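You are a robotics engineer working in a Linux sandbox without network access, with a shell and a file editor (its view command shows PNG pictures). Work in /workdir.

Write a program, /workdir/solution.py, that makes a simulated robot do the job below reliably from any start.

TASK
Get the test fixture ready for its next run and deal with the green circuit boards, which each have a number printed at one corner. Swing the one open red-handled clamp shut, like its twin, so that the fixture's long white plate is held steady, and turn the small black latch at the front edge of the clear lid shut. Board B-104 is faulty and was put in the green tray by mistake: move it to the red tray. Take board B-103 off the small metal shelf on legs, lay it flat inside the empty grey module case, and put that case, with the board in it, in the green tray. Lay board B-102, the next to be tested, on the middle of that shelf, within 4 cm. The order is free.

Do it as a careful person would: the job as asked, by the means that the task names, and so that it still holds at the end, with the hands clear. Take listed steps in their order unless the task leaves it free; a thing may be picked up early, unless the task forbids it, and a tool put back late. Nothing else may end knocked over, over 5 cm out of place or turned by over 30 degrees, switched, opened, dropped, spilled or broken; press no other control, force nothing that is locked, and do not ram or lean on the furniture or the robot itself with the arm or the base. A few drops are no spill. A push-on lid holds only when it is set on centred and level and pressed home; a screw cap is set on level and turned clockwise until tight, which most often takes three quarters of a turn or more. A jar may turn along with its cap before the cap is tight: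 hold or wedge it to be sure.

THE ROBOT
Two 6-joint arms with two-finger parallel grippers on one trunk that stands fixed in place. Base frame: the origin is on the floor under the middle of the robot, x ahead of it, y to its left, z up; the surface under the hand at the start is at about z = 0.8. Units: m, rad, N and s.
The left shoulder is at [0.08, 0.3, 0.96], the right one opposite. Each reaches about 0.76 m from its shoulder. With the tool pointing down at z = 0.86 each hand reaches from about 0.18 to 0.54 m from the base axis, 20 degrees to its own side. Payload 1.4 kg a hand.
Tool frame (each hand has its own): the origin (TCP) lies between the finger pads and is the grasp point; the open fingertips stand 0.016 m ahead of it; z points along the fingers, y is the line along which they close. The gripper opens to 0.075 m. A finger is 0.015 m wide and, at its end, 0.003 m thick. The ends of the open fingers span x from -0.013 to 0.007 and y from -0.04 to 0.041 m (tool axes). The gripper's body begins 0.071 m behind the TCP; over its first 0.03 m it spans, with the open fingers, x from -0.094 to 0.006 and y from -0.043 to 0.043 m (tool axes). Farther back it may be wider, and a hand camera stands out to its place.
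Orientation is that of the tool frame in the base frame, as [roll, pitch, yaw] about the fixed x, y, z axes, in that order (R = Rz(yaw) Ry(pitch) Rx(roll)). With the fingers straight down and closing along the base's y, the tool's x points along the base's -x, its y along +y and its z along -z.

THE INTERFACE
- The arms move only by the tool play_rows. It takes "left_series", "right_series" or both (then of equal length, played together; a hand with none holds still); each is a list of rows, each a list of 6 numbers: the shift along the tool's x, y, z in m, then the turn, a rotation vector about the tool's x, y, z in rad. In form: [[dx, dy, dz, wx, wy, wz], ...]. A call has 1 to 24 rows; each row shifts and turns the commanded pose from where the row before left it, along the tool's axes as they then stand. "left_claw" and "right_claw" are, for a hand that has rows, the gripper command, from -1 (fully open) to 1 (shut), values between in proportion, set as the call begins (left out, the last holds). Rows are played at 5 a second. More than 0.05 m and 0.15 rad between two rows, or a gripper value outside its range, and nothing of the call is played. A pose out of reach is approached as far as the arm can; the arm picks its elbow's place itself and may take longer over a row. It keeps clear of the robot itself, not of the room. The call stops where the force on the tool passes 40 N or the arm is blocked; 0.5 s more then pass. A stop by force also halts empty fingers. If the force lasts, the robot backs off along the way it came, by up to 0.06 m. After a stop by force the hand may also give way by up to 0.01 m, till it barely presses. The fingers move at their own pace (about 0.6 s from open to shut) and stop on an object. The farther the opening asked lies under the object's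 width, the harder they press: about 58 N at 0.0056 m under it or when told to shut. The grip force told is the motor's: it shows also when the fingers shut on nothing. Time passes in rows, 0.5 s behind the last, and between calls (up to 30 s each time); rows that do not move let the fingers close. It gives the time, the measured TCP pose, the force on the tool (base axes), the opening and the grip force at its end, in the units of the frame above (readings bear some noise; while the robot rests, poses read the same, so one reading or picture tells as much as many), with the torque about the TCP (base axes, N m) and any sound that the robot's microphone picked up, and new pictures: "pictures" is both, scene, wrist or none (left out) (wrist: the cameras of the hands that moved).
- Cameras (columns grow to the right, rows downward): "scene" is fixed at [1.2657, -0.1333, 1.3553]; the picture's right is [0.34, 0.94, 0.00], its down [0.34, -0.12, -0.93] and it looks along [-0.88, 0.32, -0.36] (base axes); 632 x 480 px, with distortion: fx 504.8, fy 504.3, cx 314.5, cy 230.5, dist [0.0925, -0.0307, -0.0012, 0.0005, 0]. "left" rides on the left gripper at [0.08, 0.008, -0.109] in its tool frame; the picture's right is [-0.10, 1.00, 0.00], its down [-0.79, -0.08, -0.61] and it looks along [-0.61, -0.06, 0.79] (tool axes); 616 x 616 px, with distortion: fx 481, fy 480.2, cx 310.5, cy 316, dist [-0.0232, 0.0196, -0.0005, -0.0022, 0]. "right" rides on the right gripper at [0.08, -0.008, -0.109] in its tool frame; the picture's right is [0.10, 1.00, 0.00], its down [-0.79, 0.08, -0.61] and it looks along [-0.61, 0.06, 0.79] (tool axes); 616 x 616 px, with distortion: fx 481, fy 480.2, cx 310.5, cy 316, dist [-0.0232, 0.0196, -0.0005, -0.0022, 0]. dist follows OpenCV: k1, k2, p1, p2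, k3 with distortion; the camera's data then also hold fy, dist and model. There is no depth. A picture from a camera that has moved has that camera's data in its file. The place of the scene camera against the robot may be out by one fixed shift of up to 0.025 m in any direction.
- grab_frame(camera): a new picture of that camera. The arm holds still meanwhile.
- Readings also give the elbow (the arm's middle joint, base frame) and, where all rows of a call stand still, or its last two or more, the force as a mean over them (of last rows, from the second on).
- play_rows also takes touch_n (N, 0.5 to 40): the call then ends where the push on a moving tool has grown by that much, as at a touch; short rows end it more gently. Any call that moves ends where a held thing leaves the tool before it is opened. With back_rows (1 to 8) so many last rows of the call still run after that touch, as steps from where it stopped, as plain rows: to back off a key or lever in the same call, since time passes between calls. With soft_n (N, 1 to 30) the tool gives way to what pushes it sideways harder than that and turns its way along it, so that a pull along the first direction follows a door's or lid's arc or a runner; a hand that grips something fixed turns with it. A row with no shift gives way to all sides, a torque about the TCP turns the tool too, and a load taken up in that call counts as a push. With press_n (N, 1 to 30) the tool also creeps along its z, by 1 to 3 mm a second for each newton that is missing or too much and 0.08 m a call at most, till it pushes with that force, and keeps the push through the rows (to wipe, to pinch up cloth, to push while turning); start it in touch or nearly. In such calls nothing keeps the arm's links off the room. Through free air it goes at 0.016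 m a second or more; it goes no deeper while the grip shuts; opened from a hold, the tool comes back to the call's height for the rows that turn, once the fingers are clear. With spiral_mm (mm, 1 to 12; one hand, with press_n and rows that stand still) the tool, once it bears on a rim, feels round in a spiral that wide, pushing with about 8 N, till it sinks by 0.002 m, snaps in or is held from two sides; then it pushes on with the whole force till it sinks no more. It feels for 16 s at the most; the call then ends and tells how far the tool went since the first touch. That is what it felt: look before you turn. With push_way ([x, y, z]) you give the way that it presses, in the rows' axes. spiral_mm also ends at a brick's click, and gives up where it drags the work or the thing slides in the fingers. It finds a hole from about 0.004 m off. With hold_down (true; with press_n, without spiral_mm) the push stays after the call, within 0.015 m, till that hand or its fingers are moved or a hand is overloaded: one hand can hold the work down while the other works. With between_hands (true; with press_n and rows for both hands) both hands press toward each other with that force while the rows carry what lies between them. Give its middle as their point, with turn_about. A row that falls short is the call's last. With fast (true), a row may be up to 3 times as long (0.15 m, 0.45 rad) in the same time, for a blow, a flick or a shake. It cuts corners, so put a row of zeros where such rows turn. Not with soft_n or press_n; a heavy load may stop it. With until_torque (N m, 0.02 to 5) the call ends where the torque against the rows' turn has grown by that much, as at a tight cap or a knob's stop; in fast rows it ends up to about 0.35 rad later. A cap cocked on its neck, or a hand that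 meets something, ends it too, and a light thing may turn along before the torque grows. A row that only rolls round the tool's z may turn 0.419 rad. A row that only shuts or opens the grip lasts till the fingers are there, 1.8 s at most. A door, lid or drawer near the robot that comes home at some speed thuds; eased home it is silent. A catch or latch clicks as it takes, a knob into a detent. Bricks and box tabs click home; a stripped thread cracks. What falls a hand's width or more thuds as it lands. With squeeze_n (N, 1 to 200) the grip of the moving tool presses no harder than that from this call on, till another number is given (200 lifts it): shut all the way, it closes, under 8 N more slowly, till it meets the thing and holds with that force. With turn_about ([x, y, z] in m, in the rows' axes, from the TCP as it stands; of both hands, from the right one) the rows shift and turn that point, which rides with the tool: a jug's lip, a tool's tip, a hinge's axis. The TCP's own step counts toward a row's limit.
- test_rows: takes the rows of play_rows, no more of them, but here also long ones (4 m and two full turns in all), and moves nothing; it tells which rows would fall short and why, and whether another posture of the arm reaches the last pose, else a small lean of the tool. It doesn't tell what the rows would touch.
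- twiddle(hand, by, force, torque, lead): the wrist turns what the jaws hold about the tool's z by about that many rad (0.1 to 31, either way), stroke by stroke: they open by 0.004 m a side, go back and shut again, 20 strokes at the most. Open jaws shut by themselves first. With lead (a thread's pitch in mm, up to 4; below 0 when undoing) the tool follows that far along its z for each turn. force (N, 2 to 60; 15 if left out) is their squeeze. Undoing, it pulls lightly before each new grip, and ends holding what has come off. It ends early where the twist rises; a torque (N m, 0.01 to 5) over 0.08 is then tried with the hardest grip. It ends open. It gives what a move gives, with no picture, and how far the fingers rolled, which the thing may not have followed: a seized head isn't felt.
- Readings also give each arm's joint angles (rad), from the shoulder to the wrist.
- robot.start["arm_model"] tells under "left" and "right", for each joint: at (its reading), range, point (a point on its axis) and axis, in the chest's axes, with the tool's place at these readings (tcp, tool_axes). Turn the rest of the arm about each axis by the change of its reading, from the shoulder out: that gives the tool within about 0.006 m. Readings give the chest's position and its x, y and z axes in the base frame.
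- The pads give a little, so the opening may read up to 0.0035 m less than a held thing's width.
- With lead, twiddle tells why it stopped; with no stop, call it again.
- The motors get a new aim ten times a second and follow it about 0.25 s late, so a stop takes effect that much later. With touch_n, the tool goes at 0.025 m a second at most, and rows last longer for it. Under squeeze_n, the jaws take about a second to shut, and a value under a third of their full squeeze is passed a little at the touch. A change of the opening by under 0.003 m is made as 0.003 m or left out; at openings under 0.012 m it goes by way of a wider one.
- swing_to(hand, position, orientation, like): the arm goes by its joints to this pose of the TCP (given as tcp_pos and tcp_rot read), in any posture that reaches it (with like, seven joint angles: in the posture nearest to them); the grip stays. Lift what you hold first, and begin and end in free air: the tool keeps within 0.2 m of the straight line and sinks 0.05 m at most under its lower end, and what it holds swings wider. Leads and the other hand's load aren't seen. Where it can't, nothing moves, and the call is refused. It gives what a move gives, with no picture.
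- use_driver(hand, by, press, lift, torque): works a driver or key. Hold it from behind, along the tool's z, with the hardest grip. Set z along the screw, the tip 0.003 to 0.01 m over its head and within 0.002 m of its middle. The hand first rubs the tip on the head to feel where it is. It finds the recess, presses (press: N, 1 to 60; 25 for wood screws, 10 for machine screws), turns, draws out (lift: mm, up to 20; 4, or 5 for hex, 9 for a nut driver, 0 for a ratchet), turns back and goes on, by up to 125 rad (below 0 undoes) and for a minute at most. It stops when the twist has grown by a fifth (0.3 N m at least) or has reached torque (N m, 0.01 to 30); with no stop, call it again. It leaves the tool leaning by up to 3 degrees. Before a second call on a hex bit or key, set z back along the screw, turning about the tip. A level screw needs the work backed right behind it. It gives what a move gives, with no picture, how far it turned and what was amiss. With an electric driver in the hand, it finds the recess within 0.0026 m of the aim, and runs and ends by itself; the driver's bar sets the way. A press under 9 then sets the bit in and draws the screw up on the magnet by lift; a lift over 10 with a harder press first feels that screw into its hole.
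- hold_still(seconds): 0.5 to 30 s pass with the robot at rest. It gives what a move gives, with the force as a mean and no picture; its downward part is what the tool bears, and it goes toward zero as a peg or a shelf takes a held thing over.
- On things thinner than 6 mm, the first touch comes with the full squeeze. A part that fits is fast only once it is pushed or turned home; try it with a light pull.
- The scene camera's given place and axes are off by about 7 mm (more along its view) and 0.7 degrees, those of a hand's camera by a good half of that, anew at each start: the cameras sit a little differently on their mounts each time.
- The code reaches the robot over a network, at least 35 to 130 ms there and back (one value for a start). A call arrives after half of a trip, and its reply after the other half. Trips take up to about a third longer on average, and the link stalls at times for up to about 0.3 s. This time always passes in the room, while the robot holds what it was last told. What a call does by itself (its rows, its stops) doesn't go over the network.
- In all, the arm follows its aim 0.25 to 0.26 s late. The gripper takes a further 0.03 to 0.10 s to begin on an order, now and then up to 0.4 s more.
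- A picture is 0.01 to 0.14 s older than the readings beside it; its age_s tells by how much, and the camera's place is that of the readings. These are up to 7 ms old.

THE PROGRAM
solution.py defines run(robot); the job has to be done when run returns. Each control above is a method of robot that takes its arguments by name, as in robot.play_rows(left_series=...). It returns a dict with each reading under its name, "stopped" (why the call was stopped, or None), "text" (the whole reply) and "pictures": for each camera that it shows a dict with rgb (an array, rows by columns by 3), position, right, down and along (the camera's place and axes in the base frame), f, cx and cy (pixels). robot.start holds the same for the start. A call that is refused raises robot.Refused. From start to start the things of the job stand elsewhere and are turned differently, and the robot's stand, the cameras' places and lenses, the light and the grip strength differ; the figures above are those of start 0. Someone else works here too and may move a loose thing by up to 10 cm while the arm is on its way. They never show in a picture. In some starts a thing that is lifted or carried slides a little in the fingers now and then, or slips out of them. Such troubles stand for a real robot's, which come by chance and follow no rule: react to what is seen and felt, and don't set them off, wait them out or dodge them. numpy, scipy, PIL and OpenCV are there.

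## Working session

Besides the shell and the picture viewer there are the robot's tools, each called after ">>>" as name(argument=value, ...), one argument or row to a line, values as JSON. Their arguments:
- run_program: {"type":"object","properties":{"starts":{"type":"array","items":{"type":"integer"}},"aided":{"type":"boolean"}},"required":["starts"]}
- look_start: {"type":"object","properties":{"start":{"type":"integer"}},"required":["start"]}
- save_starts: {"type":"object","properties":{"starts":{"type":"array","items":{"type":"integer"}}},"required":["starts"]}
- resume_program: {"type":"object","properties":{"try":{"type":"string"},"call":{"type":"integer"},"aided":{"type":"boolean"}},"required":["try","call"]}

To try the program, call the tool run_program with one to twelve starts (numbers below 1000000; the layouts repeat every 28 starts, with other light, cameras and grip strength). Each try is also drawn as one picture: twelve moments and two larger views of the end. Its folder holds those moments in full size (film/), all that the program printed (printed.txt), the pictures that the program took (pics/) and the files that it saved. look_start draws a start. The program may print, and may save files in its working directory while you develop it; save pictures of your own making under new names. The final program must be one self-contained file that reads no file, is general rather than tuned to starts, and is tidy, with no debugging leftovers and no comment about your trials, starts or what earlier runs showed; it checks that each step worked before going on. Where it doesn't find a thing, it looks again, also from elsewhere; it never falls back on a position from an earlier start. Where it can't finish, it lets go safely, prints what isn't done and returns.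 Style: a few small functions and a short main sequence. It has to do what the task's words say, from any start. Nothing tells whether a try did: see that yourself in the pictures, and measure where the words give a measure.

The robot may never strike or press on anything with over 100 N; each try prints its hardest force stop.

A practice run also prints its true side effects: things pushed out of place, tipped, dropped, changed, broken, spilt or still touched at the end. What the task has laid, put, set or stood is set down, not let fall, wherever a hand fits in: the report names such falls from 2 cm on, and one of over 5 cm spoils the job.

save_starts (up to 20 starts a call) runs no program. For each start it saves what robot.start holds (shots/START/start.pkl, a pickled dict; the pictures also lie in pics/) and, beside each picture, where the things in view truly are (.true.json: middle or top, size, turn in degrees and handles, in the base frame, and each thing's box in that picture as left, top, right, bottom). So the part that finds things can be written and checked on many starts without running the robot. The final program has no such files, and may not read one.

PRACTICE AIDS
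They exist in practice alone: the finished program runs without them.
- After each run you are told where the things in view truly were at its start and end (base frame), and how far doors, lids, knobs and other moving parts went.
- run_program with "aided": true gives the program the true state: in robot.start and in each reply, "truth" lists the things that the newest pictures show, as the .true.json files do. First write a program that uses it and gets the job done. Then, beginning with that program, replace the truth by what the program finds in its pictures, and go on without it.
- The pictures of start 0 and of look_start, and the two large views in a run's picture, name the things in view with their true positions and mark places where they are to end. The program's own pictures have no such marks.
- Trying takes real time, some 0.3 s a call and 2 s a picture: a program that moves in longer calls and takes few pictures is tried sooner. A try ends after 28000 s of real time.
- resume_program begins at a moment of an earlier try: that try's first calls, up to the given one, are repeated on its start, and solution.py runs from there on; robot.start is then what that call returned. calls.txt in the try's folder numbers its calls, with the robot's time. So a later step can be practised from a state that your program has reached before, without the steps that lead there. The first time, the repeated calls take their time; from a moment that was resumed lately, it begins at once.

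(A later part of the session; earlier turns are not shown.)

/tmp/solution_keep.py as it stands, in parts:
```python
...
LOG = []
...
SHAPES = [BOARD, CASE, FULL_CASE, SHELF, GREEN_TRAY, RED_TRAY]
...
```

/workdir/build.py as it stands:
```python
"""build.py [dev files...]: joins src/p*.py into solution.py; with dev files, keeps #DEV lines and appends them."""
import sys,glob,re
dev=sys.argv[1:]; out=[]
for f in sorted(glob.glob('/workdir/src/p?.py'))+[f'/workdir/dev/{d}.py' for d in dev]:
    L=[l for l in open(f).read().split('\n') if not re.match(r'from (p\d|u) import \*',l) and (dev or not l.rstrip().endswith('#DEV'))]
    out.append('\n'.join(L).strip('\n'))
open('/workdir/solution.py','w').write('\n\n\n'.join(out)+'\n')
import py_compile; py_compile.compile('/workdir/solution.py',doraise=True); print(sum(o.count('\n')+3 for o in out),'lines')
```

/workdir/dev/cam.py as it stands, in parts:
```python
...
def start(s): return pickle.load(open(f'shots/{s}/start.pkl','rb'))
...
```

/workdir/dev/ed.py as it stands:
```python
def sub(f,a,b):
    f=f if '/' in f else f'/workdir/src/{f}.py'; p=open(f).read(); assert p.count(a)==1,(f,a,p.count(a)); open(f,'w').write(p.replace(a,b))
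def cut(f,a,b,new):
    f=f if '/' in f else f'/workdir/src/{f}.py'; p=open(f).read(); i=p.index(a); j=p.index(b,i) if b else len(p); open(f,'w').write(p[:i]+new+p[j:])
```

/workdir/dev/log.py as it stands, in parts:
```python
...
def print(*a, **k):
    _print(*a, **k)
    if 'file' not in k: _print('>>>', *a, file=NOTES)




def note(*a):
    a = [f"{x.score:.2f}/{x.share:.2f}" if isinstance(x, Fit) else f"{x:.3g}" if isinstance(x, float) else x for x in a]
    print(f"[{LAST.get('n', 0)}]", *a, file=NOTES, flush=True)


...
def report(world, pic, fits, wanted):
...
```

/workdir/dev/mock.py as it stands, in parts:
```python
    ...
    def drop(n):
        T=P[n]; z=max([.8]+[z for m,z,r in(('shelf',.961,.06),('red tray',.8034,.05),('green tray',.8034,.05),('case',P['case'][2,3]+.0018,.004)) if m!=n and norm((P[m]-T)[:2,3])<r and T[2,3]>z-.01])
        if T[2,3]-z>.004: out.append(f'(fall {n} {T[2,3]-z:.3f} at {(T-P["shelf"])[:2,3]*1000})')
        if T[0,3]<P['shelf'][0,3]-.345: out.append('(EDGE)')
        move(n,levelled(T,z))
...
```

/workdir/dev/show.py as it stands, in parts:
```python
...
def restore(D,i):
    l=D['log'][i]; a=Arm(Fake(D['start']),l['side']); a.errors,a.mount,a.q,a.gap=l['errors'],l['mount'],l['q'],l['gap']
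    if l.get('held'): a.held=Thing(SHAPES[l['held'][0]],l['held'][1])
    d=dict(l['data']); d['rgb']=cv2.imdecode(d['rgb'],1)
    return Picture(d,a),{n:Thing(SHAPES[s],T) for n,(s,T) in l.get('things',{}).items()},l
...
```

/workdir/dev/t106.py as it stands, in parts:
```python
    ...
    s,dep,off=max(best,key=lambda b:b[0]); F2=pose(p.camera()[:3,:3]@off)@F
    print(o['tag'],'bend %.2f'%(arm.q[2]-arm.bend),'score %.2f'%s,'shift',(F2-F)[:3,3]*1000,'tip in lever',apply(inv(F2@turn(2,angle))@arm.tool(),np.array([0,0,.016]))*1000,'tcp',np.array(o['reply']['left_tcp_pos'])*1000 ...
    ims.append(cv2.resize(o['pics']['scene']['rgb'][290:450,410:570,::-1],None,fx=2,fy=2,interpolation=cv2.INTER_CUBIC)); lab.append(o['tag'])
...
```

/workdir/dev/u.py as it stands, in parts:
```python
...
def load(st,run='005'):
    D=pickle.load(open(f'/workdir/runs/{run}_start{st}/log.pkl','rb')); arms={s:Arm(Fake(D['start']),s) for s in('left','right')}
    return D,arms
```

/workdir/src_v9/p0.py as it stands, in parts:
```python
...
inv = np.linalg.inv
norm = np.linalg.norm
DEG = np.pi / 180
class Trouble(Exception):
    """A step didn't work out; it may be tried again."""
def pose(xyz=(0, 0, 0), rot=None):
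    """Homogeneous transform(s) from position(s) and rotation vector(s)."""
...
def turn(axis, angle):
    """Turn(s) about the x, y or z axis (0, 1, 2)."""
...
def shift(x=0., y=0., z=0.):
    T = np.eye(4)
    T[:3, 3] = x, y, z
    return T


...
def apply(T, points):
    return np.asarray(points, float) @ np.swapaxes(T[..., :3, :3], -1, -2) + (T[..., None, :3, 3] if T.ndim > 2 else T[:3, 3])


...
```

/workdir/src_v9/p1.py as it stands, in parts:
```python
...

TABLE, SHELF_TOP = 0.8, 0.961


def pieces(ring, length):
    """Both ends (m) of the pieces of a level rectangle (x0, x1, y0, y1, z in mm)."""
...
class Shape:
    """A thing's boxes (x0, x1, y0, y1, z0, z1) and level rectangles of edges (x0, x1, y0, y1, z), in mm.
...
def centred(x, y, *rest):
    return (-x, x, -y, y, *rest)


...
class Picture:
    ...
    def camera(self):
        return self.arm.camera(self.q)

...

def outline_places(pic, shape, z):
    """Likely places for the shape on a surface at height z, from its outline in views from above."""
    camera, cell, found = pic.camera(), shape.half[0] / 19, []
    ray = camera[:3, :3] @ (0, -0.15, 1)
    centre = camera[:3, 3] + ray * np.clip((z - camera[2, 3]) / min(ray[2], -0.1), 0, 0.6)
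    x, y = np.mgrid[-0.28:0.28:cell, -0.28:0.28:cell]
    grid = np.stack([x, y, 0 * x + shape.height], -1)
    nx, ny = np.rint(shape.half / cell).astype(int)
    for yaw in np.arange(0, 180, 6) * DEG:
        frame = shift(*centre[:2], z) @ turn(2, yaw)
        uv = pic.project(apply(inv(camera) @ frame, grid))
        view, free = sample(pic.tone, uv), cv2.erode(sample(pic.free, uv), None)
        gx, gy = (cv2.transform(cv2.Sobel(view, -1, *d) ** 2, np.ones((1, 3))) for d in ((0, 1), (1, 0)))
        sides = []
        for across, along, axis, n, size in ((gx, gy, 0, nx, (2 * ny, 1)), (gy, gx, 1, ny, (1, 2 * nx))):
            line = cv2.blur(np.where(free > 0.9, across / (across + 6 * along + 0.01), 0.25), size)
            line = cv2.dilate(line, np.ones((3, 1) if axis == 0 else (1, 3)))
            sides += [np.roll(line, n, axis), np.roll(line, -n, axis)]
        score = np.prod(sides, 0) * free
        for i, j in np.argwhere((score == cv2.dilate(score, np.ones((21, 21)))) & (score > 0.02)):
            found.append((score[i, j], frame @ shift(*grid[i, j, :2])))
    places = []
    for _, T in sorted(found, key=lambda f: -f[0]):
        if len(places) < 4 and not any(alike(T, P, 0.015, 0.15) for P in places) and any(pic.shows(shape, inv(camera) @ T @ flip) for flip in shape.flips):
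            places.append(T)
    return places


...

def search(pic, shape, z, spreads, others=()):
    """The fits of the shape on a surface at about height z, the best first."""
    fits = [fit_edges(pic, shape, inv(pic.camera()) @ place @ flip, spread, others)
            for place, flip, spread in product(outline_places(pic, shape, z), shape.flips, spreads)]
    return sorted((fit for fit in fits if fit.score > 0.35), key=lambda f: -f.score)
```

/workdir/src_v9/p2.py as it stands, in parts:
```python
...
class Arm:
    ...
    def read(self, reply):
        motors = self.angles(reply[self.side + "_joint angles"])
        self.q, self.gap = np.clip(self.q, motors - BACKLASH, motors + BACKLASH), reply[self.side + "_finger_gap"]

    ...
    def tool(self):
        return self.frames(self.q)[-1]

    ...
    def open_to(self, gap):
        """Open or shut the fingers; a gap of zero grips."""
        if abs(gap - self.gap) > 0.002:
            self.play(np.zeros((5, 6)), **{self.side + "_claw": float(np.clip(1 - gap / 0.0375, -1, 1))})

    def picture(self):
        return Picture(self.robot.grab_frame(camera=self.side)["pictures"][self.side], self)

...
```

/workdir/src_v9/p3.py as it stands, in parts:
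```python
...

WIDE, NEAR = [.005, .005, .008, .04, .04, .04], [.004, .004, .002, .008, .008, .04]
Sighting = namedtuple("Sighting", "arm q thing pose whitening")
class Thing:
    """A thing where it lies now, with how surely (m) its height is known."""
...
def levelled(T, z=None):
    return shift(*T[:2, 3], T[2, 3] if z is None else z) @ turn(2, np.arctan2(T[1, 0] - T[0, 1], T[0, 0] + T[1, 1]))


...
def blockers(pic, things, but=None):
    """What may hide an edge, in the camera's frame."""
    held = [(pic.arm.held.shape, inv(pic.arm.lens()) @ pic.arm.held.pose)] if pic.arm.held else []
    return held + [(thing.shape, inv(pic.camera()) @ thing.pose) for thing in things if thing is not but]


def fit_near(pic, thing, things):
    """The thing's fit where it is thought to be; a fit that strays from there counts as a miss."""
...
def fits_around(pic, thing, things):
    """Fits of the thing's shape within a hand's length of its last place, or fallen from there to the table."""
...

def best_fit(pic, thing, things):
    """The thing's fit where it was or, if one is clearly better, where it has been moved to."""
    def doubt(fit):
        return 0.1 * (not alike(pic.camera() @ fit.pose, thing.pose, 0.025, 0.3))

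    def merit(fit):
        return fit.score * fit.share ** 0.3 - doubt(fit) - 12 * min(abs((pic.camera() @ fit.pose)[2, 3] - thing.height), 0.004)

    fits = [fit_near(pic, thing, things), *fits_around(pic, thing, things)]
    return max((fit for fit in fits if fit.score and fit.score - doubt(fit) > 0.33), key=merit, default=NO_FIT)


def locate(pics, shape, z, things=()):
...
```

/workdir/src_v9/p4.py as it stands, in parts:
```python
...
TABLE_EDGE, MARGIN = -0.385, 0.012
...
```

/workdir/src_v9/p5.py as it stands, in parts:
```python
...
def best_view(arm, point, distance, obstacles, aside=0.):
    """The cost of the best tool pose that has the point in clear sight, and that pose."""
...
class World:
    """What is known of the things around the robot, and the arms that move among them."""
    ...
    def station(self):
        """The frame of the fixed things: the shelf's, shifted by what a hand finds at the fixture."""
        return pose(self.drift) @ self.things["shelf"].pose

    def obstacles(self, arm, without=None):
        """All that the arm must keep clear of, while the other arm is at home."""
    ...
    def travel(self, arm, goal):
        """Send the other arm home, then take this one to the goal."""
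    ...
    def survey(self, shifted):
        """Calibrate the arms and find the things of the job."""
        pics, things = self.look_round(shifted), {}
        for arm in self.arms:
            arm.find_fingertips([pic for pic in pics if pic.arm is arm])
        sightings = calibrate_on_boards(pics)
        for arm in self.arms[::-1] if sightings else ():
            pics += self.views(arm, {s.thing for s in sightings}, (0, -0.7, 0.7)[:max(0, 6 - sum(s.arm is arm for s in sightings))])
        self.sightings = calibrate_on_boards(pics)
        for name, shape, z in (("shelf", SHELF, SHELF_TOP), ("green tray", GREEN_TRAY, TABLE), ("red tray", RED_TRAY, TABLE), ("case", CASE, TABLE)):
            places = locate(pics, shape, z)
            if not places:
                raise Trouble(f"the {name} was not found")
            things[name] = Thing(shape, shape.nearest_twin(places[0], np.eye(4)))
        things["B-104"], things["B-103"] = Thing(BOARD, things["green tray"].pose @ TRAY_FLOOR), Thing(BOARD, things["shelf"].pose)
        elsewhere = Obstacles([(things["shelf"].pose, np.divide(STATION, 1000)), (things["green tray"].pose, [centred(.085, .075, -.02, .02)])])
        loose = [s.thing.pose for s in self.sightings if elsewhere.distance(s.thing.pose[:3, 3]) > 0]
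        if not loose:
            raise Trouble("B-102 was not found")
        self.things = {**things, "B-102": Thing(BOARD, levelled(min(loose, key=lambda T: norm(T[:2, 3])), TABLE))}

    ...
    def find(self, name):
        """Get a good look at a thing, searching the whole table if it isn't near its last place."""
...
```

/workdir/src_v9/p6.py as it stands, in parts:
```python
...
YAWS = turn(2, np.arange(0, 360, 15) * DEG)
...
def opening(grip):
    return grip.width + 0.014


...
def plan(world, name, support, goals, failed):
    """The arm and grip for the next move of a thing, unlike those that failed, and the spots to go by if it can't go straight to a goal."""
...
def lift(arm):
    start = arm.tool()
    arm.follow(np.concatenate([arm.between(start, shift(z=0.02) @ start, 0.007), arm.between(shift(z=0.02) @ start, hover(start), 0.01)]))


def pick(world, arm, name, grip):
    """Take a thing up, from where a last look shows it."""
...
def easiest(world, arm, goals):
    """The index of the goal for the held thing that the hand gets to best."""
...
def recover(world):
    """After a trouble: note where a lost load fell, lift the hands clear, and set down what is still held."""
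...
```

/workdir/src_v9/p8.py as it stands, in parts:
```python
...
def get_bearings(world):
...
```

```bash
cd /workdir && cat > dev/drop.py <<'E'
def let_fall(world, name, onto, rng):
    """Practice only: leave the thing on the rim of another."""
    base = world.things[onto]; shape = world.things[name].shape
    for _ in range(30):
        half = base.shape.half; side = rng.integers(2); p = np.zeros(2)
        p[side] = rng.choice([-1, 1]) * (half[side] + rng.choice([-1, 1, 1]) * rng.uniform(0.008, 0.032)); p[1 - side] = rng.uniform(-1, 1) * half[1 - side]
        goals = levelled(base.pose, TABLE + 0.04) @ shift(*p) @ YAWS[rng.permutation(24)[:8]]
        if goals[0, 0, 3] < world.station()[0, 3] + TABLE_EDGE + 0.07: continue
        if name not in world.seen: world.find(name)
        try:
            arm, grip, between = plan(world, name, None, goals, [])
        except Trouble: continue
        if between is None: break
    else: raise Trouble('no scenario')
    pick(world, arm, name, grip)
    world.travel(arm, goals[easiest(world, arm, goals)] @ inv(arm.held.pose))
    held, arm.held = arm.held, None
    off = rng.uniform(0, 0.04) * np.exp(1j * rng.uniform(0, 7))
    world.things[name] = Thing(shape, shift(off.real, off.imag) @ levelled(arm.tool() @ held.pose, TABLE), 0.003)
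    note('FALL', name, onto, (arm.tool() @ held.pose)[:3, 3] * 1000)
    arm.open_to(opening(held.grip)); lift(arm); world.seen = {}
    return arm


def _run(robot):
    world = World(robot); get_bearings(world)
    rng = np.random.default_rng(int(abs(robot.start['left_tcp_pos'][0]) * 1e4))
    ontos = list(rng.permutation(['green tray', 'red tray', 'case']))
    for name in ('B-104', 'B-103', 'B-102'):
        try:
            onto = str(ontos.pop())
            arm = let_fall(world, name, onto, rng)
            def shot(arm, tag):
                pic = arm.picture(); report(world, pic, {}, name); LOG[-1].update(tag=tag)
            shot(arm, 'after')
            thing = world.things[name]
            for x, y, aside in (0, 0, 0), (0, 0, 0.7), (-.05, 0, 0), (0, -.05, -0.7):
                point, distance = thing.pose[:3, 3] + (x, y, 0), 0.19 + 1.7 * thing.shape.half[0]
                views = {arm: best_view(arm, point, distance, world.obstacles(arm), aside) for arm in world.arms}
                arm = min(views, key=lambda arm: views[arm][0] - 0.3 * (arm in world.busy))
                if np.isfinite(views[arm][0]):
                    world.travel(arm, views[arm][1]); shot(arm, 'about')
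            world.things[name] = Thing(Shape([centred(60, 60, 0, 35)], [centred(60, 60, 0)]), thing.pose)
            SHAPES.append(world.things[name].shape)
        except Trouble as t:
            print(name, t)
            try: recover(world)
            except Trouble: pass
E
python3 - <<'E'
s=open('/workdir/dev/drop.py').read()
s=s.replace("Thing(Shape([centred(60, 60, 0, 35)], [centred(60, 60, 0)]), thing.pose)","Thing(Shape([centred(60, 60, 0, 35)], [centred(60, 60, 0)], least=2), thing.pose)")
open('/workdir/dev/drop.py','w').write(s)
E
python3 build.py log drop
```

```text
1510 lines
```

>>> run_program(
  starts=[0,5,7,9,12],
  aided=true,
)

```text
start 0: the program ran to its end; ended at 226 s after 128 calls; force stops 0; side effects: board doesn't lie flat; board doesn't lie flat; picture: runs/050_start0/film.png
truly, at the start (base frame, m): console-side clamp lever middle [0.78, 0.391, 0.932], turned to 58.0 degrees (shut 0.0, open 58.0); lid latch middle [0.677, -0.066, 0.936], turned to 90.0 degrees (shut 0.0, open 90.0); circuit board middle [0.4, -0.03, 0.813], turned 90.0 degrees; circuit board middle [0.605, 0.225, 0.97], turned -19.0 degrees; grey module case middle [0.417, 0.193, 0.807], turned -50.0 degrees; green tray top [0.4, -0.03, 0.803], turned 90.0 degrees; circuit board middle [0.279, 0.175, 0.809], turned 115.0 degrees; pick-off shelf top [0.59, 0.226, 0.961], turned 90.0 degrees; reject tray middle [0.321, 0.405, 0.811], turned 18.0 degrees; grey case cover middle [0.55, -0.285, 0.806], turned 94.0 degrees; electronics module middle [0.562, 0.385, 0.81], turned 93.0 degrees; module cover middle [0.57, 0.385, 0.818], turned 93.0 degrees; programming plug middle [0.5, 0.495, 0.847], turned 90.0 degrees; programming lead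 middle [0.622, 0.423, 0.813]; flash button middle [0.502, 0.548, 0.835], slid to -0.0 (shut 0.0, open 0.004); pass tray middle [0.4, -0.03, 0.811], turned 90.0 degrees
truly, at the end (base frame, m): console-side clamp lever middle [0.78, 0.391, 0.932], turned to 58.0 degrees (shut 0.0, open 58.0); lid latch middle [0.677, -0.066, 0.936], turned to 90.0 degrees (shut 0.0, open 90.0); circuit board middle [0.459, -0.024, 0.825], turned -1.0 degrees; grey module case middle [0.417, 0.193, 0.807], turned -50.0 degrees; green tray top [0.4, -0.03, 0.803], turned 90.0 degrees; circuit board middle [0.338, 0.143, 0.819], turned 71.0 degrees; pick-off shelf top [0.59, 0.226, 0.961], turned 90.0 degrees; pass tray middle [0.4, -0.03, 0.811], turned 90.0 degrees; reject tray middle [0.321, 0.405, 0.811], turned 18.0 degrees; module cover middle [0.57, 0.385, 0.818], turned 93.0 degrees; programming plug middle [0.5, 0.495, 0.847], turned 90.0 degrees; grey case cover middle [0.55, -0.285, 0.806], turned 94.0 degrees; board tray middle [0.57, -0.545, 0.811], turned 90.0 degrees; programming lead middle [0.622, 0.423, 0.813]
truly, parts that move: console-side clamp lever turns from 0 (shut) to 58 (open) degrees: 58 at the start, 58 to 58 on the way, 58 at the end; lid latch turns from 0 (shut) to 90 (open) degrees: 90 at the start, 90 to 90 on the way, 90 at the end; flash button slides from 0 (shut) to 4 (open) mm: -0 at the start, -0 to -0 on the way, -0 at the end; emergency stop button slides from 0 (shut) to 8 (open) mm: 0 at the start, 0 to 0 on the way, 0 at the end; console-side clamp arm turns from 0 (shut) to 90 (open) degrees: 88 at the start, 88 to 88 on the way, 88 at the end; reset button slides from 0 (shut) to 4 (open) mm: -0 at the start, -0 to -0 on the way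, -0 at the end; sprung pressure fingers slides from 0 (shut) to 3 (open) mm: 1.4 at the start, 1.4 to 1.4 on the way, 1.4 at the end; acrylic fixture lid turns from 0 (shut) to 72 (open) degrees: -0 at the start, -0 to -0 on the way, -0 at the end

start 5: the program ran to its end; ended at 212 s after 121 calls; force stops 0; side effects: board doesn't lie flat; picture: runs/050_start5/film.png
truly, at the start (base frame, m): console-side clamp lever middle [0.78, 0.291, 0.932], turned to 58.0 degrees (shut 0.0, open 58.0); lid latch middle [0.677, -0.166, 0.936], turned to 90.0 degrees (shut 0.0, open 90.0); circuit board middle [0.4, -0.13, 0.813], turned 90.0 degrees; red tray top [0.341, 0.348, 0.803], turned 26.0 degrees; circuit board middle [0.602, 0.096, 0.97], turned 43.0 degrees; grey module case middle [0.417, 0.06, 0.807], turned -113.0 degrees; green tray top [0.4, -0.13, 0.803], turned 90.0 degrees; circuit board middle [0.253, 0.055, 0.809], turned 160.0 degrees; pick-off shelf top [0.59, 0.126, 0.961], turned 90.0 degrees; reject tray middle [0.341, 0.348, 0.811], turned 26.0 degrees; programming plug middle [0.5, 0.395, 0.847], turned 90.0 degrees; electronics module middle [0.562, 0.285, 0.81], turned 93.0 degrees; module cover middle [0.57, 0.285, 0.818], turned 93.0 degrees; flash button middle [0.502, 0.448, 0.835], slid to -0.0 (shut 0.0, open 0.004); pass tray middle [0.4, -0.13, 0.811], turned 90.0 degrees; grey case cover middle [0.55, -0.385, 0.806], turned 94.0 degrees
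truly, at the end (base frame, m): console-side clamp lever middle [0.78, 0.291, 0.932], turned to 58.0 degrees (shut 0.0, open 58.0); lid latch middle [0.677, -0.166, 0.936], turned to 90.0 degrees (shut 0.0, open 90.0); circuit board middle [0.28, -0.112, 0.82], turned 90.0 degrees; circuit board middle [0.33, 0.215, 0.821], turned 25.0 degrees; grey module case middle [0.417, 0.06, 0.807], turned -113.0 degrees; green tray top [0.4, -0.13, 0.803], turned 90.0 degrees; circuit board middle [0.399, 0.084, 0.824], turned -158.0 degrees; pick-off shelf top [0.59, 0.126, 0.961], turned 90.0 degrees; pass tray middle [0.4, -0.13, 0.811], turned 90.0 degrees; module cover middle [0.57, 0.285, 0.818], turned 93.0 degrees; electronics module middle [0.562, 0.285, 0.81], turned 93.0 degrees; reject tray middle [0.341, 0.348, 0.811], turned 26.0 degrees; programming plug middle [0.5, 0.395, 0.847], turned 90.0 degrees; programming lead middle [0.622, 0.323, 0.813]; grey case cover middle [0.55, -0.385, 0.806], turned 94.0 degrees; flash button middle [0.502, 0.448, 0.835], slid to -0.0 (shut 0.0, open 0.004)
truly, parts that move: console-side clamp lever turns from 0 (shut) to 58 (open) degrees: 58 at the start, 58 to 58 on the way, 58 at the end; lid latch turns from 0 (shut) to 90 (open) degrees: 90 at the start, 90 to 90 on the way, 90 at the end; flash button slides from 0 (shut) to 4 (open) mm: -0 at the start, -0 to -0 on the way, -0 at the end; emergency stop button slides from 0 (shut) to 8 (open) mm: 0 at the start, 0 to 0 on the way, 0 at the end; reset button slides from 0 (shut) to 4 (open) mm: -0 at the start, -0 to -0 on the way, -0 at the end; console-side clamp arm turns from 0 (shut) to 90 (open) degrees: 88 at the start, 88 to 88 on the way, 88 at the end; sprung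 pressure fingers slides from 0 (shut) to 3 (open) mm: 1.4 at the start, 1.4 to 1.4 on the way, 1.4 at the end; acrylic fixture lid turns from 0 (shut) to 72 (open) degrees: -0 at the start, -0 to -0 on the way, -0 at the end

start 7: the program ran to its end; ended at 249 s after 130 calls; force stops 0; side effects: board doesn't lie flat; picture: runs/050_start7/film.png
truly, at the start (base frame, m): console-side clamp lever middle [0.78, 0.191, 0.932], turned to 58.0 degrees (shut 0.0, open 58.0); lid latch middle [0.677, -0.266, 0.936], turned to 90.0 degrees (shut 0.0, open 90.0); circuit board middle [0.4, -0.23, 0.813], turned 90.0 degrees; circuit board middle [0.61, -0.002, 0.97], turned -17.0 degrees; grey module case middle [0.426, -0.023, 0.807], turned -32.0 degrees; green tray top [0.4, -0.23, 0.803], turned 90.0 degrees; circuit board middle [0.264, -0.046, 0.809], turned -78.0 degrees; pick-off shelf top [0.59, 0.026, 0.961], turned 90.0 degrees; pass tray middle [0.4, -0.23, 0.811], turned 90.0 degrees; programming plug middle [0.5, 0.295, 0.847], turned 90.0 degrees; flash button middle [0.502, 0.348, 0.835], slid to -0.0 (shut 0.0, open 0.004); reject tray middle [0.319, 0.207, 0.811], turned -173.0 degrees; emergency stop button middle [0.51, 0.435, 0.886], slid to 0.0 (shut 0.0, open 0.008); electronics module middle [0.562, 0.185, 0.81], turned 93.0 degrees; module cover middle [0.57, 0.185, 0.818], turned 93.0 degrees; reset button middle [0.505, 0.525, 0.867], slid to -0.0 (shut 0.0, open 0.004)
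truly, at the end (base frame, m): console-side clamp lever middle [0.78, 0.191, 0.932], turned to 58.0 degrees (shut 0.0, open 58.0); lid latch middle [0.677, -0.266, 0.936], turned to 90.0 degrees (shut 0.0, open 90.0); circuit board middle [0.495, 0.015, 0.819], turned 110.0 degrees; red tray top [0.319, 0.207, 0.803], turned -173.0 degrees; circuit board middle [0.28, -0.16, 0.82], turned -100.0 degrees; grey module case middle [0.426, -0.023, 0.807], turned -32.0 degrees; green tray top [0.4, -0.23, 0.803], turned 90.0 degrees; circuit board middle [0.377, 0.281, 0.831], turned -71.0 degrees; pick-off shelf top [0.59, 0.026, 0.961], turned 90.0 degrees; reject tray middle [0.319, 0.207, 0.811], turned -173.0 degrees; programming plug middle [0.5, 0.295, 0.847], turned 90.0 degrees; flash button middle [0.502, 0.348, 0.835], slid to -0.0 (shut 0.0, open 0.004); emergency stop button middle [0.51, 0.435, 0.886], slid to 0.0 (shut 0.0, open 0.008); module cover middle [0.57, 0.185, 0.818], turned 93.0 degrees; electronics module middle [0.562, 0.185, 0.81], turned 93.0 degrees; programming lead middle [0.622, 0.223, 0.813]
truly, parts that move: console-side clamp lever turns from 0 (shut) to 58 (open) degrees: 58 at the start, 58 to 58 on the way, 58 at the end; lid latch turns from 0 (shut) to 90 (open) degrees: 90 at the start, 90 to 90 on the way, 90 at the end; flash button slides from 0 (shut) to 4 (open) mm: -0 at the start, -0 to -0 on the way, -0 at the end; emergency stop button slides from 0 (shut) to 8 (open) mm: 0 at the start, 0 to 0 on the way, 0 at the end; reset button slides from 0 (shut) to 4 (open) mm: -0 at the start, -0 to -0 on the way, -0 at the end; start button slides from 0 (shut) to 4 (open) mm: -0 at the start, -0 to -0 on the way, -0 at the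 end; sprung pressure fingers slides from 0 (shut) to 3 (open) mm: 1.4 at the start, 1.4 to 1.4 on the way, 1.4 at the end; acrylic fixture lid turns from 0 (shut) to 72 (open) degrees: -0 at the start, -0 to -0 on the way, -0 at the end

start 9: the program ran to its end; ended at 194 s after 104 calls; force stops 0; side effects: board doesn't lie flat; picture: runs/050_start9/film.png
truly, at the start (base frame, m): console-side clamp lever middle [0.78, 0.341, 0.932], turned to 58.0 degrees (shut 0.0, open 58.0); lid latch middle [0.677, -0.116, 0.936], turned to 90.0 degrees (shut 0.0, open 90.0); circuit board middle [0.4, -0.08, 0.813], turned 90.0 degrees; red tray top [0.323, 0.399, 0.803], turned 34.0 degrees; circuit board middle [0.583, 0.152, 0.97], turned -63.0 degrees; grey module case middle [0.437, 0.082, 0.807], turned -108.0 degrees; green tray top [0.4, -0.08, 0.803], turned 90.0 degrees; circuit board middle [0.251, 0.112, 0.809], turned -93.0 degrees; pick-off shelf top [0.59, 0.176, 0.961], turned 90.0 degrees; reject tray middle [0.323, 0.399, 0.811], turned 34.0 degrees; grey case cover middle [0.55, -0.335, 0.806], turned 94.0 degrees; programming plug middle [0.5, 0.445, 0.847], turned 90.0 degrees; electronics module middle [0.562, 0.335, 0.81], turned 93.0 degrees; module cover middle [0.57, 0.335, 0.818], turned 93.0 degrees; flash button middle [0.502, 0.498, 0.835], slid to -0.0 (shut 0.0, open 0.004); pass tray middle [0.4, -0.08, 0.811], turned 90.0 degrees
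truly, at the end (base frame, m): console-side clamp lever middle [0.78, 0.341, 0.932], turned to 58.0 degrees (shut 0.0, open 58.0); lid latch middle [0.677, -0.116, 0.936], turned to 90.0 degrees (shut 0.0, open 90.0); circuit board middle [0.441, 0.022, 0.828], turned 136.0 degrees; red tray top [0.323, 0.399, 0.803], turned 34.0 degrees; circuit board middle [0.528, 0.08, 0.817], turned -90.0 degrees; grey module case middle [0.437, 0.082, 0.807], turned -108.0 degrees; green tray top [0.4, -0.08, 0.803], turned 90.0 degrees; circuit board middle [0.323, 0.151, 0.809], turned -89.0 degrees; pick-off shelf top [0.59, 0.176, 0.961], turned 90.0 degrees; pass tray middle [0.4, -0.08, 0.811], turned 90.0 degrees; reject tray middle [0.323, 0.399, 0.811], turned 34.0 degrees; grey case cover middle [0.55, -0.335, 0.806], turned 94.0 degrees; electronics module middle [0.562, 0.335, 0.81], turned 93.0 degrees; module cover middle [0.57, 0.335, 0.818], turned 93.0 degrees; programming plug middle [0.5, 0.445, 0.847], turned 90.0 degrees
truly, parts that move: console-side clamp lever turns from 0 (shut) to 58 (open) degrees: 58 at the start, 58 to 58 on the way, 58 at the end; lid latch turns from 0 (shut) to 90 (open) degrees: 90 at the start, 90 to 90 on the way, 90 at the end; flash button slides from 0 (shut) to 4 (open) mm: -0 at the start, -0 to -0 on the way, -0 at the end; emergency stop button slides from 0 (shut) to 8 (open) mm: 0 at the start, 0 to 0 on the way, 0 at the end; sprung pressure fingers slides from 0 (shut) to 3 (open) mm: 1.4 at the start, 1.4 to 1.4 on the way, 1.4 at the end; console-side clamp arm turns from 0 (shut) to 90 (open) degrees: 88 at the start, 88 to 88 on the way, 88 at the end; acrylic fixture lid turns from 0 (shut) to 72 (open) degrees: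 -0 at the start, -0 to -0 on the way, -0 at the end
B-102 it is no longer where it was

start 12: the program ran to its end; ended at 215 s after 117 calls; force stops 0; side effects: board doesn't lie flat; board doesn't lie flat; picture: runs/050_start12/film.png
truly, at the start (base frame, m): console-side clamp lever middle [0.78, 0.191, 0.932], turned to 58.0 degrees (shut 0.0, open 58.0); lid latch middle [0.677, -0.266, 0.936], turned to 90.0 degrees (shut 0.0, open 90.0); circuit board middle [0.4, -0.23, 0.813], turned 90.0 degrees; red tray top [0.349, 0.22, 0.803], turned -164.0 degrees; circuit board middle [0.576, 0.042, 0.97], turned -98.0 degrees; grey module case middle [0.406, 0.038, 0.807], turned 104.0 degrees; green tray top [0.4, -0.23, 0.803], turned 90.0 degrees; circuit board middle [0.259, -0.044, 0.809], turned -128.0 degrees; pick-off shelf top [0.59, 0.026, 0.961], turned 90.0 degrees; pass tray middle [0.4, -0.23, 0.811], turned 90.0 degrees; programming plug middle [0.5, 0.295, 0.847], turned 90.0 degrees; flash button middle [0.502, 0.348, 0.835], slid to -0.0 (shut 0.0, open 0.004); reject tray middle [0.349, 0.22, 0.811], turned -164.0 degrees; emergency stop button middle [0.51, 0.435, 0.886], slid to 0.0 (shut 0.0, open 0.008); electronics module middle [0.562, 0.185, 0.81], turned 93.0 degrees; module cover middle [0.57, 0.185, 0.818], turned 93.0 degrees
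truly, at the end (base frame, m): console-side clamp lever middle [0.78, 0.191, 0.932], turned to 58.0 degrees (shut 0.0, open 58.0); lid latch middle [0.677, -0.266, 0.936], turned to 90.0 degrees (shut 0.0, open 90.0); circuit board middle [0.517, -0.278, 0.821], turned 90.0 degrees; red tray top [0.349, 0.22, 0.803], turned -164.0 degrees; circuit board middle [0.397, 0.361, 0.82], turned -30.0 degrees; grey module case middle [0.406, 0.038, 0.807], turned 104.0 degrees; green tray top [0.4, -0.23, 0.803], turned 90.0 degrees; circuit board middle [0.471, 0.039, 0.824], turned -33.0 degrees; pick-off shelf top [0.59, 0.026, 0.961], turned 90.0 degrees; module cover middle [0.57, 0.185, 0.818], turned 93.0 degrees; electronics module middle [0.562, 0.185, 0.81], turned 93.0 degrees; reject tray middle [0.349, 0.22, 0.811], turned -164.0 degrees; programming plug middle [0.5, 0.295, 0.847], turned 90.0 degrees; programming lead middle [0.622, 0.223, 0.813]; pass tray middle [0.4, -0.23, 0.811], turned 90.0 degrees; flash button middle [0.502, 0.348, 0.835], slid to -0.0 (shut 0.0, open 0.004)
truly, parts that move: console-side clamp lever turns from 0 (shut) to 58 (open) degrees: 58 at the start, 58 to 58 on the way, 58 at the end; lid latch turns from 0 (shut) to 90 (open) degrees: 90 at the start, 90 to 90 on the way, 90 at the end; flash button slides from 0 (shut) to 4 (open) mm: -0 at the start, -0 to -0 on the way, -0 at the end; emergency stop button slides from 0 (shut) to 8 (open) mm: 0 at the start, 0 to 0 on the way, 0 at the end; reset button slides from 0 (shut) to 4 (open) mm: -0 at the start, -0 to -0 on the way, -0 at the end; tester mode dial turns from 0 (shut) to 60 (open) degrees: 0 at the start, 0 to 0 on the way, 0 at the end; sprung pressure fingers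 slides from 0 (shut) to 3 (open) mm: 1.4 at the start, 1.4 to 1.4 on the way, 1.4 at the end; console-side clamp arm turns from 0 (shut) to 90 (open) degrees: 88 at the start, 88 to 88 on the way, 88 at the end
```

```bash
cd /workdir && cat > dev/tilt.py <<'E'
from show import *
import show
DUMMY=Shape([centred(40, 40, 0, 20)], [centred(60, 60, 0)], least=2)
show.SHAPES += [DUMMY]*5
def cases(pattern='050_start*'):
    for run in sorted(glob.glob('/workdir/runs/'+pattern)):
        D=pickle.load(open(run+'/log.pkl','rb'))
        for i,l in enumerate(D['log']):
            if 'tag' in l:
                pic,things,l=restore(D,i); th=things[l['wanted']]
                tr=l['truth']; tr=tr['things'] if isinstance(tr,dict) else tr
                b=[t for t in tr if t['name']=='circuit board' and 'yaw' in t and norm(np.array(t['centre'][:2])-th.pose[:2,3])<.075]
                t=min(b,key=lambda t:norm(np.array(t['centre'][:2])-th.pose[:2,3])) if b else None
                yield run.split('/')[-1],i,pic,things,l,th,t
def err(pic,fit,t):
    T=pic.camera()@fit.pose; c=apply(T,(0,0,.009))
    return (c-t['centre'])*1000, np.arccos(min(T[2,2],1))/DEG, ((np.arctan2(T[1,0],T[0,0])/DEG-t['yaw'])+180)%360-180
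if __name__=='__main__':
    last=None; n=good=0
    for run,i,pic,things,l,th,t in cases():
        if (run,l['wanted'])!=last: print('\n',run,l['wanted'],t and {k:t[k] for k in('centre','tilt','yaw')}); last=(run,l['wanted'])
        if not t: print(i,'no truth'); continue
        t0=time.time(); f=best_fit(pic,th,list(things.values())); n+=1
        if f.score:
            e,tilt,dy=err(pic,f,t); ok=norm(e)<14 and abs(e[2])<4 and abs(tilt-t['tilt'])<3; good+=ok
            print(f"  {i} {l['tag']} {f.score:.2f}/{f.share:.2f} {np.round(e)} tilt {tilt:.1f} yaw {dy:.0f} {'ok' if ok else 'BAD'} {time.time()-t0:.1f}s")
        else: print(f"  {i} {l['tag']} none {time.time()-t0:.1f}s")
    print(good,'of',n)
E
./py dev/tilt.py
```

```text
 050_start0 B-104 {'centre': [0.408, 0.324, 0.826], 'tilt': 17, 'yaw': 78.0}
  28 after none 0.9s
  29 about none 0.9s
  30 about none 1.0s
  31 about none 0.8s
  32 about none 0.5s

 050_start0 B-103 {'centre': [0.459, -0.024, 0.825], 'tilt': 16, 'yaw': -1.0}
  36 after none 0.7s
  37 about none 0.8s
  38 about none 0.8s
  39 about none 0.9s
  40 about none 0.9s

 050_start0 B-102 {'centre': [0.338, 0.143, 0.819], 'tilt': 10, 'yaw': 71.0}
  44 after 0.72/0.62 [ 6.  2. -0.] tilt 9.3 yaw 0 ok 0.9s
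  45 about 0.69/0.58 [ 5.  2. -1.] tilt 9.2 yaw 0 ok 0.8s
  46 about 0.69/0.63 [ 4.  3. -1.] tilt 9.4 yaw 0 ok 1.0s
  47 about 0.67/0.50 [5. 3. 0.] tilt 9.3 yaw -0 ok 0.7s
  48 about 0.76/0.58 [ 4.  1. -0.] tilt 9.1 yaw 0 ok 0.9s

 050_start12 B-104 {'centre': [0.517, -0.278, 0.821], 'tilt': 19, 'yaw': 90.0}
  23 after 0.35/0.48 [-13.  -4.  -0.] tilt 2.8 yaw -1 BAD 0.9s
  24 about none 0.9s
  25 about none 0.9s
  26 about none 0.9s
  27 about none 0.9s

 050_start12 B-103 {'centre': [0.397, 0.361, 0.82], 'tilt': 19, 'yaw': -30.0}
  31 after none 0.9s
  32 about none 1.0s
  33 about 0.36/0.55 [-7.  7. -1.] tilt 4.7 yaw -0 BAD 1.0s
  34 about none 1.0s
  35 about none 0.9s

 050_start12 B-102 {'centre': [0.471, 0.039, 0.824], 'tilt': 15, 'yaw': -33.0}
  39 after none 0.8s
  40 about none 0.8s
  41 about none 0.8s
  42 about none 0.8s
  43 about none 0.9s

 050_start5 B-104 {'centre': [0.28, -0.112, 0.82], 'tilt': 18, 'yaw': 90.0}
  26 after none 0.8s
  27 about none 0.8s
  28 about none 0.9s
  29 about none 1.0s
  30 about none 0.9s

 050_start5 B-103 {'centre': [0.33, 0.215, 0.821], 'tilt': 20, 'yaw': 25.0}
  34 after none 0.7s
  35 about none 0.9s
  36 about none 0.9s
  37 about none 0.5s
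  38 about none 0.9s

 050_start5 B-102 {'centre': [0.399, 0.084, 0.824], 'tilt': 0, 'yaw': -158.0}
  42 after none 0.7s
  43 about 0.58/0.54 [-11.  -0.  -1.] tilt 0.2 yaw 0 ok 0.8s
  44 about 0.61/0.62 [-9. -1. -1.] tilt 0.4 yaw -0 ok 0.9s
  45 about 0.54/0.47 [-10.  -2.  -2.] tilt 0.9 yaw -1 ok 0.8s
  46 about none 0.8s

 050_start7 B-104 {'centre': [0.495, 0.015, 0.819], 'tilt': 14, 'yaw': 110.0}
  26 after none 0.9s
  27 about none 0.9s
  28 about 0.51/0.52 [ 3.  9. -3.] tilt 11.2 yaw -1 ok 0.9s
  29 about none 0.9s
  30 about none 0.9s

 050_start7 B-103 {'centre': [0.28, -0.16, 0.82], 'tilt': 19, 'yaw': -100.0}
  34 after none 0.1s
  35 about none 1.0s
  36 about none 0.9s
  37 about none 0.9s
  38 about none 0.8s

 050_start7 B-102 {'centre': [0.377, 0.281, 0.831], 'tilt': 0, 'yaw': -71.0}
  42 after none 0.9s
  43 about none 0.9s
  44 about none 0.9s
  45 about none 0.8s
  46 about none 0.6s

 050_start9 B-104 {'centre': [0.442, 0.022, 0.828], 'tilt': 7, 'yaw': 136.0}
  25 after none 0.9s
  26 about 0.47/0.49 [12.  9. -9.] tilt 2.6 yaw 1 BAD 0.8s
  27 about none 0.9s
  28 about none 0.8s
  29 about none 0.9s

 050_start9 B-103 {'centre': [0.528, 0.08, 0.817], 'tilt': 13, 'yaw': -90.0}
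  33 after none 0.8s
  34 about none 0.9s
  35 about none 0.6s
  36 about none 0.5s
  37 about none 0.7s
9 of 70
```

```bash
cd /workdir && PYTHONPATH=dev python3 - <<'E'
from ed import sub
sub('p1', '''def outline_places(pic, shape, z):
    """Likely places for the shape on a surface at height z, from its outline in views from above."""''',
'''def outline_places(pic, shape, z, slopes):
    """Likely places for the shape on a surface at height z, or on slopes from there, by its outline as seen square on."""''')
sub('p1', '''    x, y = np.mgrid[-0.28:0.28:cell, -0.28:0.28:cell]
''','''    x, y = np.mgrid[-0.28:0.28:cell, -0.28:0.28:cell] if slopes is FLAT else np.mgrid[-0.16:0.16:cell, -0.16:0.16:cell]
''')
sub('p1', '''    for yaw in np.arange(0, 180, 6) * DEG:
        frame = shift(*centre[:2], z) @ turn(2, yaw)
''','''    for slope, yaw in product(slopes, np.arange(0, 180, 6) * DEG):
        frame = shift(*centre[:2], z) @ slope @ turn(2, yaw)
''')
sub('p1', '''    for _, T in sorted(found, key=lambda f: -f[0]):
        if len(places) < 4 and not''','''    for _, T in sorted((f for f in found if abs(f[1][2, 3] - z) < 0.015), key=lambda f: -f[0]):
        if len(places) < (4 if slopes is FLAT else 10) and not''')
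sub('p1', '''def search(pic, shape, z, spreads, others=()):''','''def search(pic, shape, z, spreads, others=(), slopes=FLAT):''')
sub('p1', '''product(outline_places(pic, shape, z), shape''','''product(outline_places(pic, shape, z, slopes), shape''')
sub('p1', '''TABLE, SHELF_TOP = 0.8, 0.961
''','''TABLE, SHELF_TOP = 0.8, 0.961
FLAT = [np.eye(4)]
SLOPES = FLAT + [shift(z=z) @ turn(2, way * DEG) @ turn(0, 16 * DEG) for z in (-0.02, 0, 0.02) for way in range(0, 360, 60)]
''')
sub('p3', '''WIDE, NEAR = [.005, .005, .008, .04, .04, .04], [.004, .004, .002, .008, .008, .04]''',
'''WIDE, NEAR, ASLANT = [.005, .005, .008, .04, .04, .04], [.004, .004, .002, .008, .008, .04], [.005, .005, .008, .08, .08, .05]''')
sub('p3', '''def best_fit(pic, thing, things):''', '''def fits_propped(pic, thing, things):
    """Fits of the thing's shape where it has fallen onto something else."""
    fits = search(pic, thing.shape, TABLE + 0.015, [ASLANT], blockers(pic, things, thing), SLOPES)
    return [fit for fit in fits if fit.score > 0.45 and fit.share > 0.3 and 0.006 < (pic.camera() @ fit.pose)[2, 3] - TABLE < 0.03]


def best_fit(pic, thing, things):''')
sub('p3', '''    fits = [fit_near(pic, thing, things), *fits_around(pic, thing, things)]
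''','''    fits = [fit_near(pic, thing, things), *fits_around(pic, thing, things)]
    if max(fit.score for fit in fits) < 0.55 and not thing.shape.rough:
        fits += fits_propped(pic, thing, things)
''')
E
./py dev/tilt.py
```

```text
 050_start0 B-104 {'centre': [0.408, 0.324, 0.826], 'tilt': 17, 'yaw': 78.0}
  28 after 0.76/0.56 [7. 2. 2.] tilt 16.7 yaw -0 ok 2.7s
  29 about 0.77/0.49 [5. 3. 2.] tilt 17.2 yaw 0 ok 2.6s
  30 about 0.69/0.59 [5. 4. 2.] tilt 16.9 yaw -0 ok 2.6s
  31 about 0.75/0.48 [5. 3. 1.] tilt 17.0 yaw -0 ok 2.6s
  32 about 0.71/0.54 [6. 2. 1.] tilt 16.7 yaw -0 ok 2.0s

 050_start0 B-103 {'centre': [0.459, -0.024, 0.825], 'tilt': 16, 'yaw': -1.0}
  36 after none 2.3s
  37 about 0.65/0.59 [6. 2. 0.] tilt 15.0 yaw 1 ok 2.6s
  38 about 0.65/0.63 [6. 2. 2.] tilt 15.2 yaw 1 ok 2.4s
  39 about 0.69/0.63 [5. 2. 0.] tilt 15.1 yaw 1 ok 2.7s
  40 about 0.67/0.53 [5. 1. 1.] tilt 14.7 yaw 1 ok 2.6s

 050_start0 B-102 {'centre': [0.338, 0.143, 0.819], 'tilt': 10, 'yaw': 71.0}
  44 after 0.72/0.62 [ 6.  2. -0.] tilt 9.3 yaw 0 ok 1.0s
  45 about 0.69/0.58 [ 5.  2. -1.] tilt 9.2 yaw 0 ok 0.8s
  46 about 0.69/0.63 [ 4.  3. -1.] tilt 9.4 yaw 0 ok 1.0s
  47 about 0.67/0.50 [5. 3. 0.] tilt 9.3 yaw -0 ok 0.7s
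  48 about 0.76/0.58 [ 4.  1. -0.] tilt 9.1 yaw 0 ok 1.0s

 050_start12 B-104 {'centre': [0.517, -0.278, 0.821], 'tilt': 19, 'yaw': 90.0}
  23 after 0.75/0.48 [-10.  -4.   3.] tilt 19.5 yaw -0 ok 2.5s
  24 about 0.67/0.55 [-10.  -4.   4.] tilt 19.9 yaw 0 ok 2.4s
  25 about 0.69/0.56 [-11.  -4.   1.] tilt 19.9 yaw 0 ok 2.6s
  26 about 0.61/0.55 [-11.  -4.   2.] tilt 20.0 yaw -0 ok 2.5s
  27 about 0.73/0.50 [-10.  -4.   3.] tilt 19.1 yaw -0 ok 2.8s

 050_start12 B-103 {'centre': [0.397, 0.361, 0.82], 'tilt': 19, 'yaw': -30.0}
  31 after none 2.4s
  32 about 0.71/0.57 [-9.  3.  1.] tilt 18.8 yaw -0 ok 2.8s
  33 about 0.72/0.56 [-9.  3.  3.] tilt 19.5 yaw -0 ok 2.7s
  34 about 0.66/0.55 [-6.  3. -0.] tilt 18.3 yaw -0 ok 2.7s
  35 about 0.65/0.57 [-10.   3.   1.] tilt 18.4 yaw -0 ok 2.6s

 050_start12 B-102 {'centre': [0.471, 0.039, 0.824], 'tilt': 15, 'yaw': -33.0}
  39 after none 2.1s
  40 about 0.66/0.59 [-11.   0.  -1.] tilt 15.1 yaw -0 ok 2.5s
  41 about 0.65/0.54 [-11.  -1.  -3.] tilt 14.5 yaw -1 ok 2.8s
  42 about 0.65/0.49 [-10.  -1.   0.] tilt 15.2 yaw -1 ok 2.4s
  43 about 0.72/0.56 [-11.   0.  -1.] tilt 15.0 yaw -1 ok 2.6s

 050_start5 B-104 {'centre': [0.28, -0.112, 0.82], 'tilt': 18, 'yaw': 90.0}
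  26 after 0.74/0.35 [-12.  -0.   3.] tilt 18.0 yaw -0 ok 2.3s
  27 about 0.72/0.58 [-14.  -2.   2.] tilt 16.9 yaw 0 BAD 2.4s
  28 about 0.62/0.57 [-14.  -3.   3.] tilt 17.5 yaw -0 BAD 2.7s
  29 about 0.72/0.58 [-14.  -2.   3.] tilt 17.4 yaw 0 BAD 2.7s
  30 about 0.72/0.45 [-13.  -1.   3.] tilt 17.0 yaw 0 ok 2.4s

 050_start5 B-103 {'centre': [0.33, 0.215, 0.821], 'tilt': 20, 'yaw': 25.0}
  34 after none 1.7s
  35 about 0.67/0.59 [-12.  -2.   0.] tilt 19.9 yaw -1 ok 2.6s
  36 about 0.67/0.60 [-11.  -1.   1.] tilt 19.2 yaw -1 ok 2.6s
  37 about 0.53/0.37 [-11.  -1.   1.] tilt 20.6 yaw -0 ok 2.1s
  38 about 0.65/0.58 [-12.  -1.   2.] tilt 20.1 yaw -1 ok 2.6s

 050_start5 B-102 {'centre': [0.399, 0.084, 0.824], 'tilt': 0, 'yaw': -158.0}
  42 after 0.68/0.53 [-11.  -1.   1.] tilt 0.8 yaw -0 ok 2.3s
  43 about 0.58/0.54 [-11.  -0.  -1.] tilt 0.2 yaw 0 ok 0.8s
  44 about 0.61/0.62 [-9. -1. -1.] tilt 0.4 yaw -0 ok 0.8s
  45 about 0.55/0.50 [-11.  -1.  -1.] tilt 0.2 yaw -0 ok 2.4s
  46 about 0.64/0.53 [-11.  -1.   1.] tilt 0.5 yaw -0 ok 2.3s

 050_start7 B-104 {'centre': [0.495, 0.015, 0.819], 'tilt': 14, 'yaw': 110.0}
  26 after none 2.4s
  27 about 0.69/0.56 [2. 2. 3.] tilt 13.4 yaw 0 ok 2.7s
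  28 about 0.71/0.52 [0. 3. 2.] tilt 13.4 yaw 0 ok 2.8s
  29 about 0.69/0.46 [0. 1. 4.] tilt 14.0 yaw 0 ok 2.5s
  30 about 0.69/0.47 [ 1. -1.  3.] tilt 13.9 yaw 0 ok 2.5s

 050_start7 B-103 {'centre': [0.28, -0.16, 0.82], 'tilt': 19, 'yaw': -100.0}
  34 after none 0.7s
  35 about 0.71/0.61 [-3. -0.  1.] tilt 17.4 yaw -0 ok 2.4s
  36 about 0.72/0.54 [-3.  1.  2.] tilt 17.6 yaw 0 ok 2.5s
  37 about 0.67/0.53 [-2. -2.  2.] tilt 17.5 yaw -0 ok 2.5s
  38 about 0.73/0.44 [-3. -1.  3.] tilt 17.7 yaw -0 ok 2.6s

 050_start7 B-102 {'centre': [0.377, 0.281, 0.831], 'tilt': 0, 'yaw': -71.0}
  42 after 0.79/0.53 [-1.  4.  1.] tilt 0.7 yaw -0 ok 2.5s
  43 about 0.65/0.57 [-0.  4. -0.] tilt 0.1 yaw -0 ok 2.7s
  44 about 0.73/0.58 [-3.  4.  1.] tilt 1.3 yaw -0 ok 2.8s
  45 about 0.63/0.53 [-1.  4. -0.] tilt 0.9 yaw -1 ok 2.7s
  46 about 0.62/0.52 [-1.  4.  1.] tilt 0.3 yaw -0 ok 2.6s

 050_start9 B-104 {'centre': [0.442, 0.022, 0.828], 'tilt': 7, 'yaw': 136.0}
  25 after 0.77/0.53 [ 5. -0.  3.] tilt 6.9 yaw 0 ok 2.7s
  26 about 0.75/0.50 [5. 1. 3.] tilt 6.9 yaw 0 ok 2.7s
  27 about 0.73/0.59 [5. 0. 1.] tilt 6.7 yaw 0 ok 2.5s
  28 about 0.69/0.55 [5. 0. 2.] tilt 6.9 yaw 0 ok 2.2s
  29 about 0.72/0.58 [ 6. -1.  1.] tilt 6.8 yaw -0 ok 2.5s

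 050_start9 B-103 {'centre': [0.528, 0.08, 0.817], 'tilt': 13, 'yaw': -90.0}
  33 after none 1.9s
  34 about 0.66/0.52 [ 5. -0. -0.] tilt 13.1 yaw -0 ok 2.5s
  35 about 0.69/0.46 [-80. -59.  10.] tilt 7.8 yaw -135 BAD 2.2s
  36 about 0.66/0.44 [ 5. -1. -1.] tilt 13.2 yaw -0 ok 2.1s
  37 about 0.75/0.44 [-82. -59.  10.] tilt 7.8 yaw -134 BAD 2.3s
58 of 70
```

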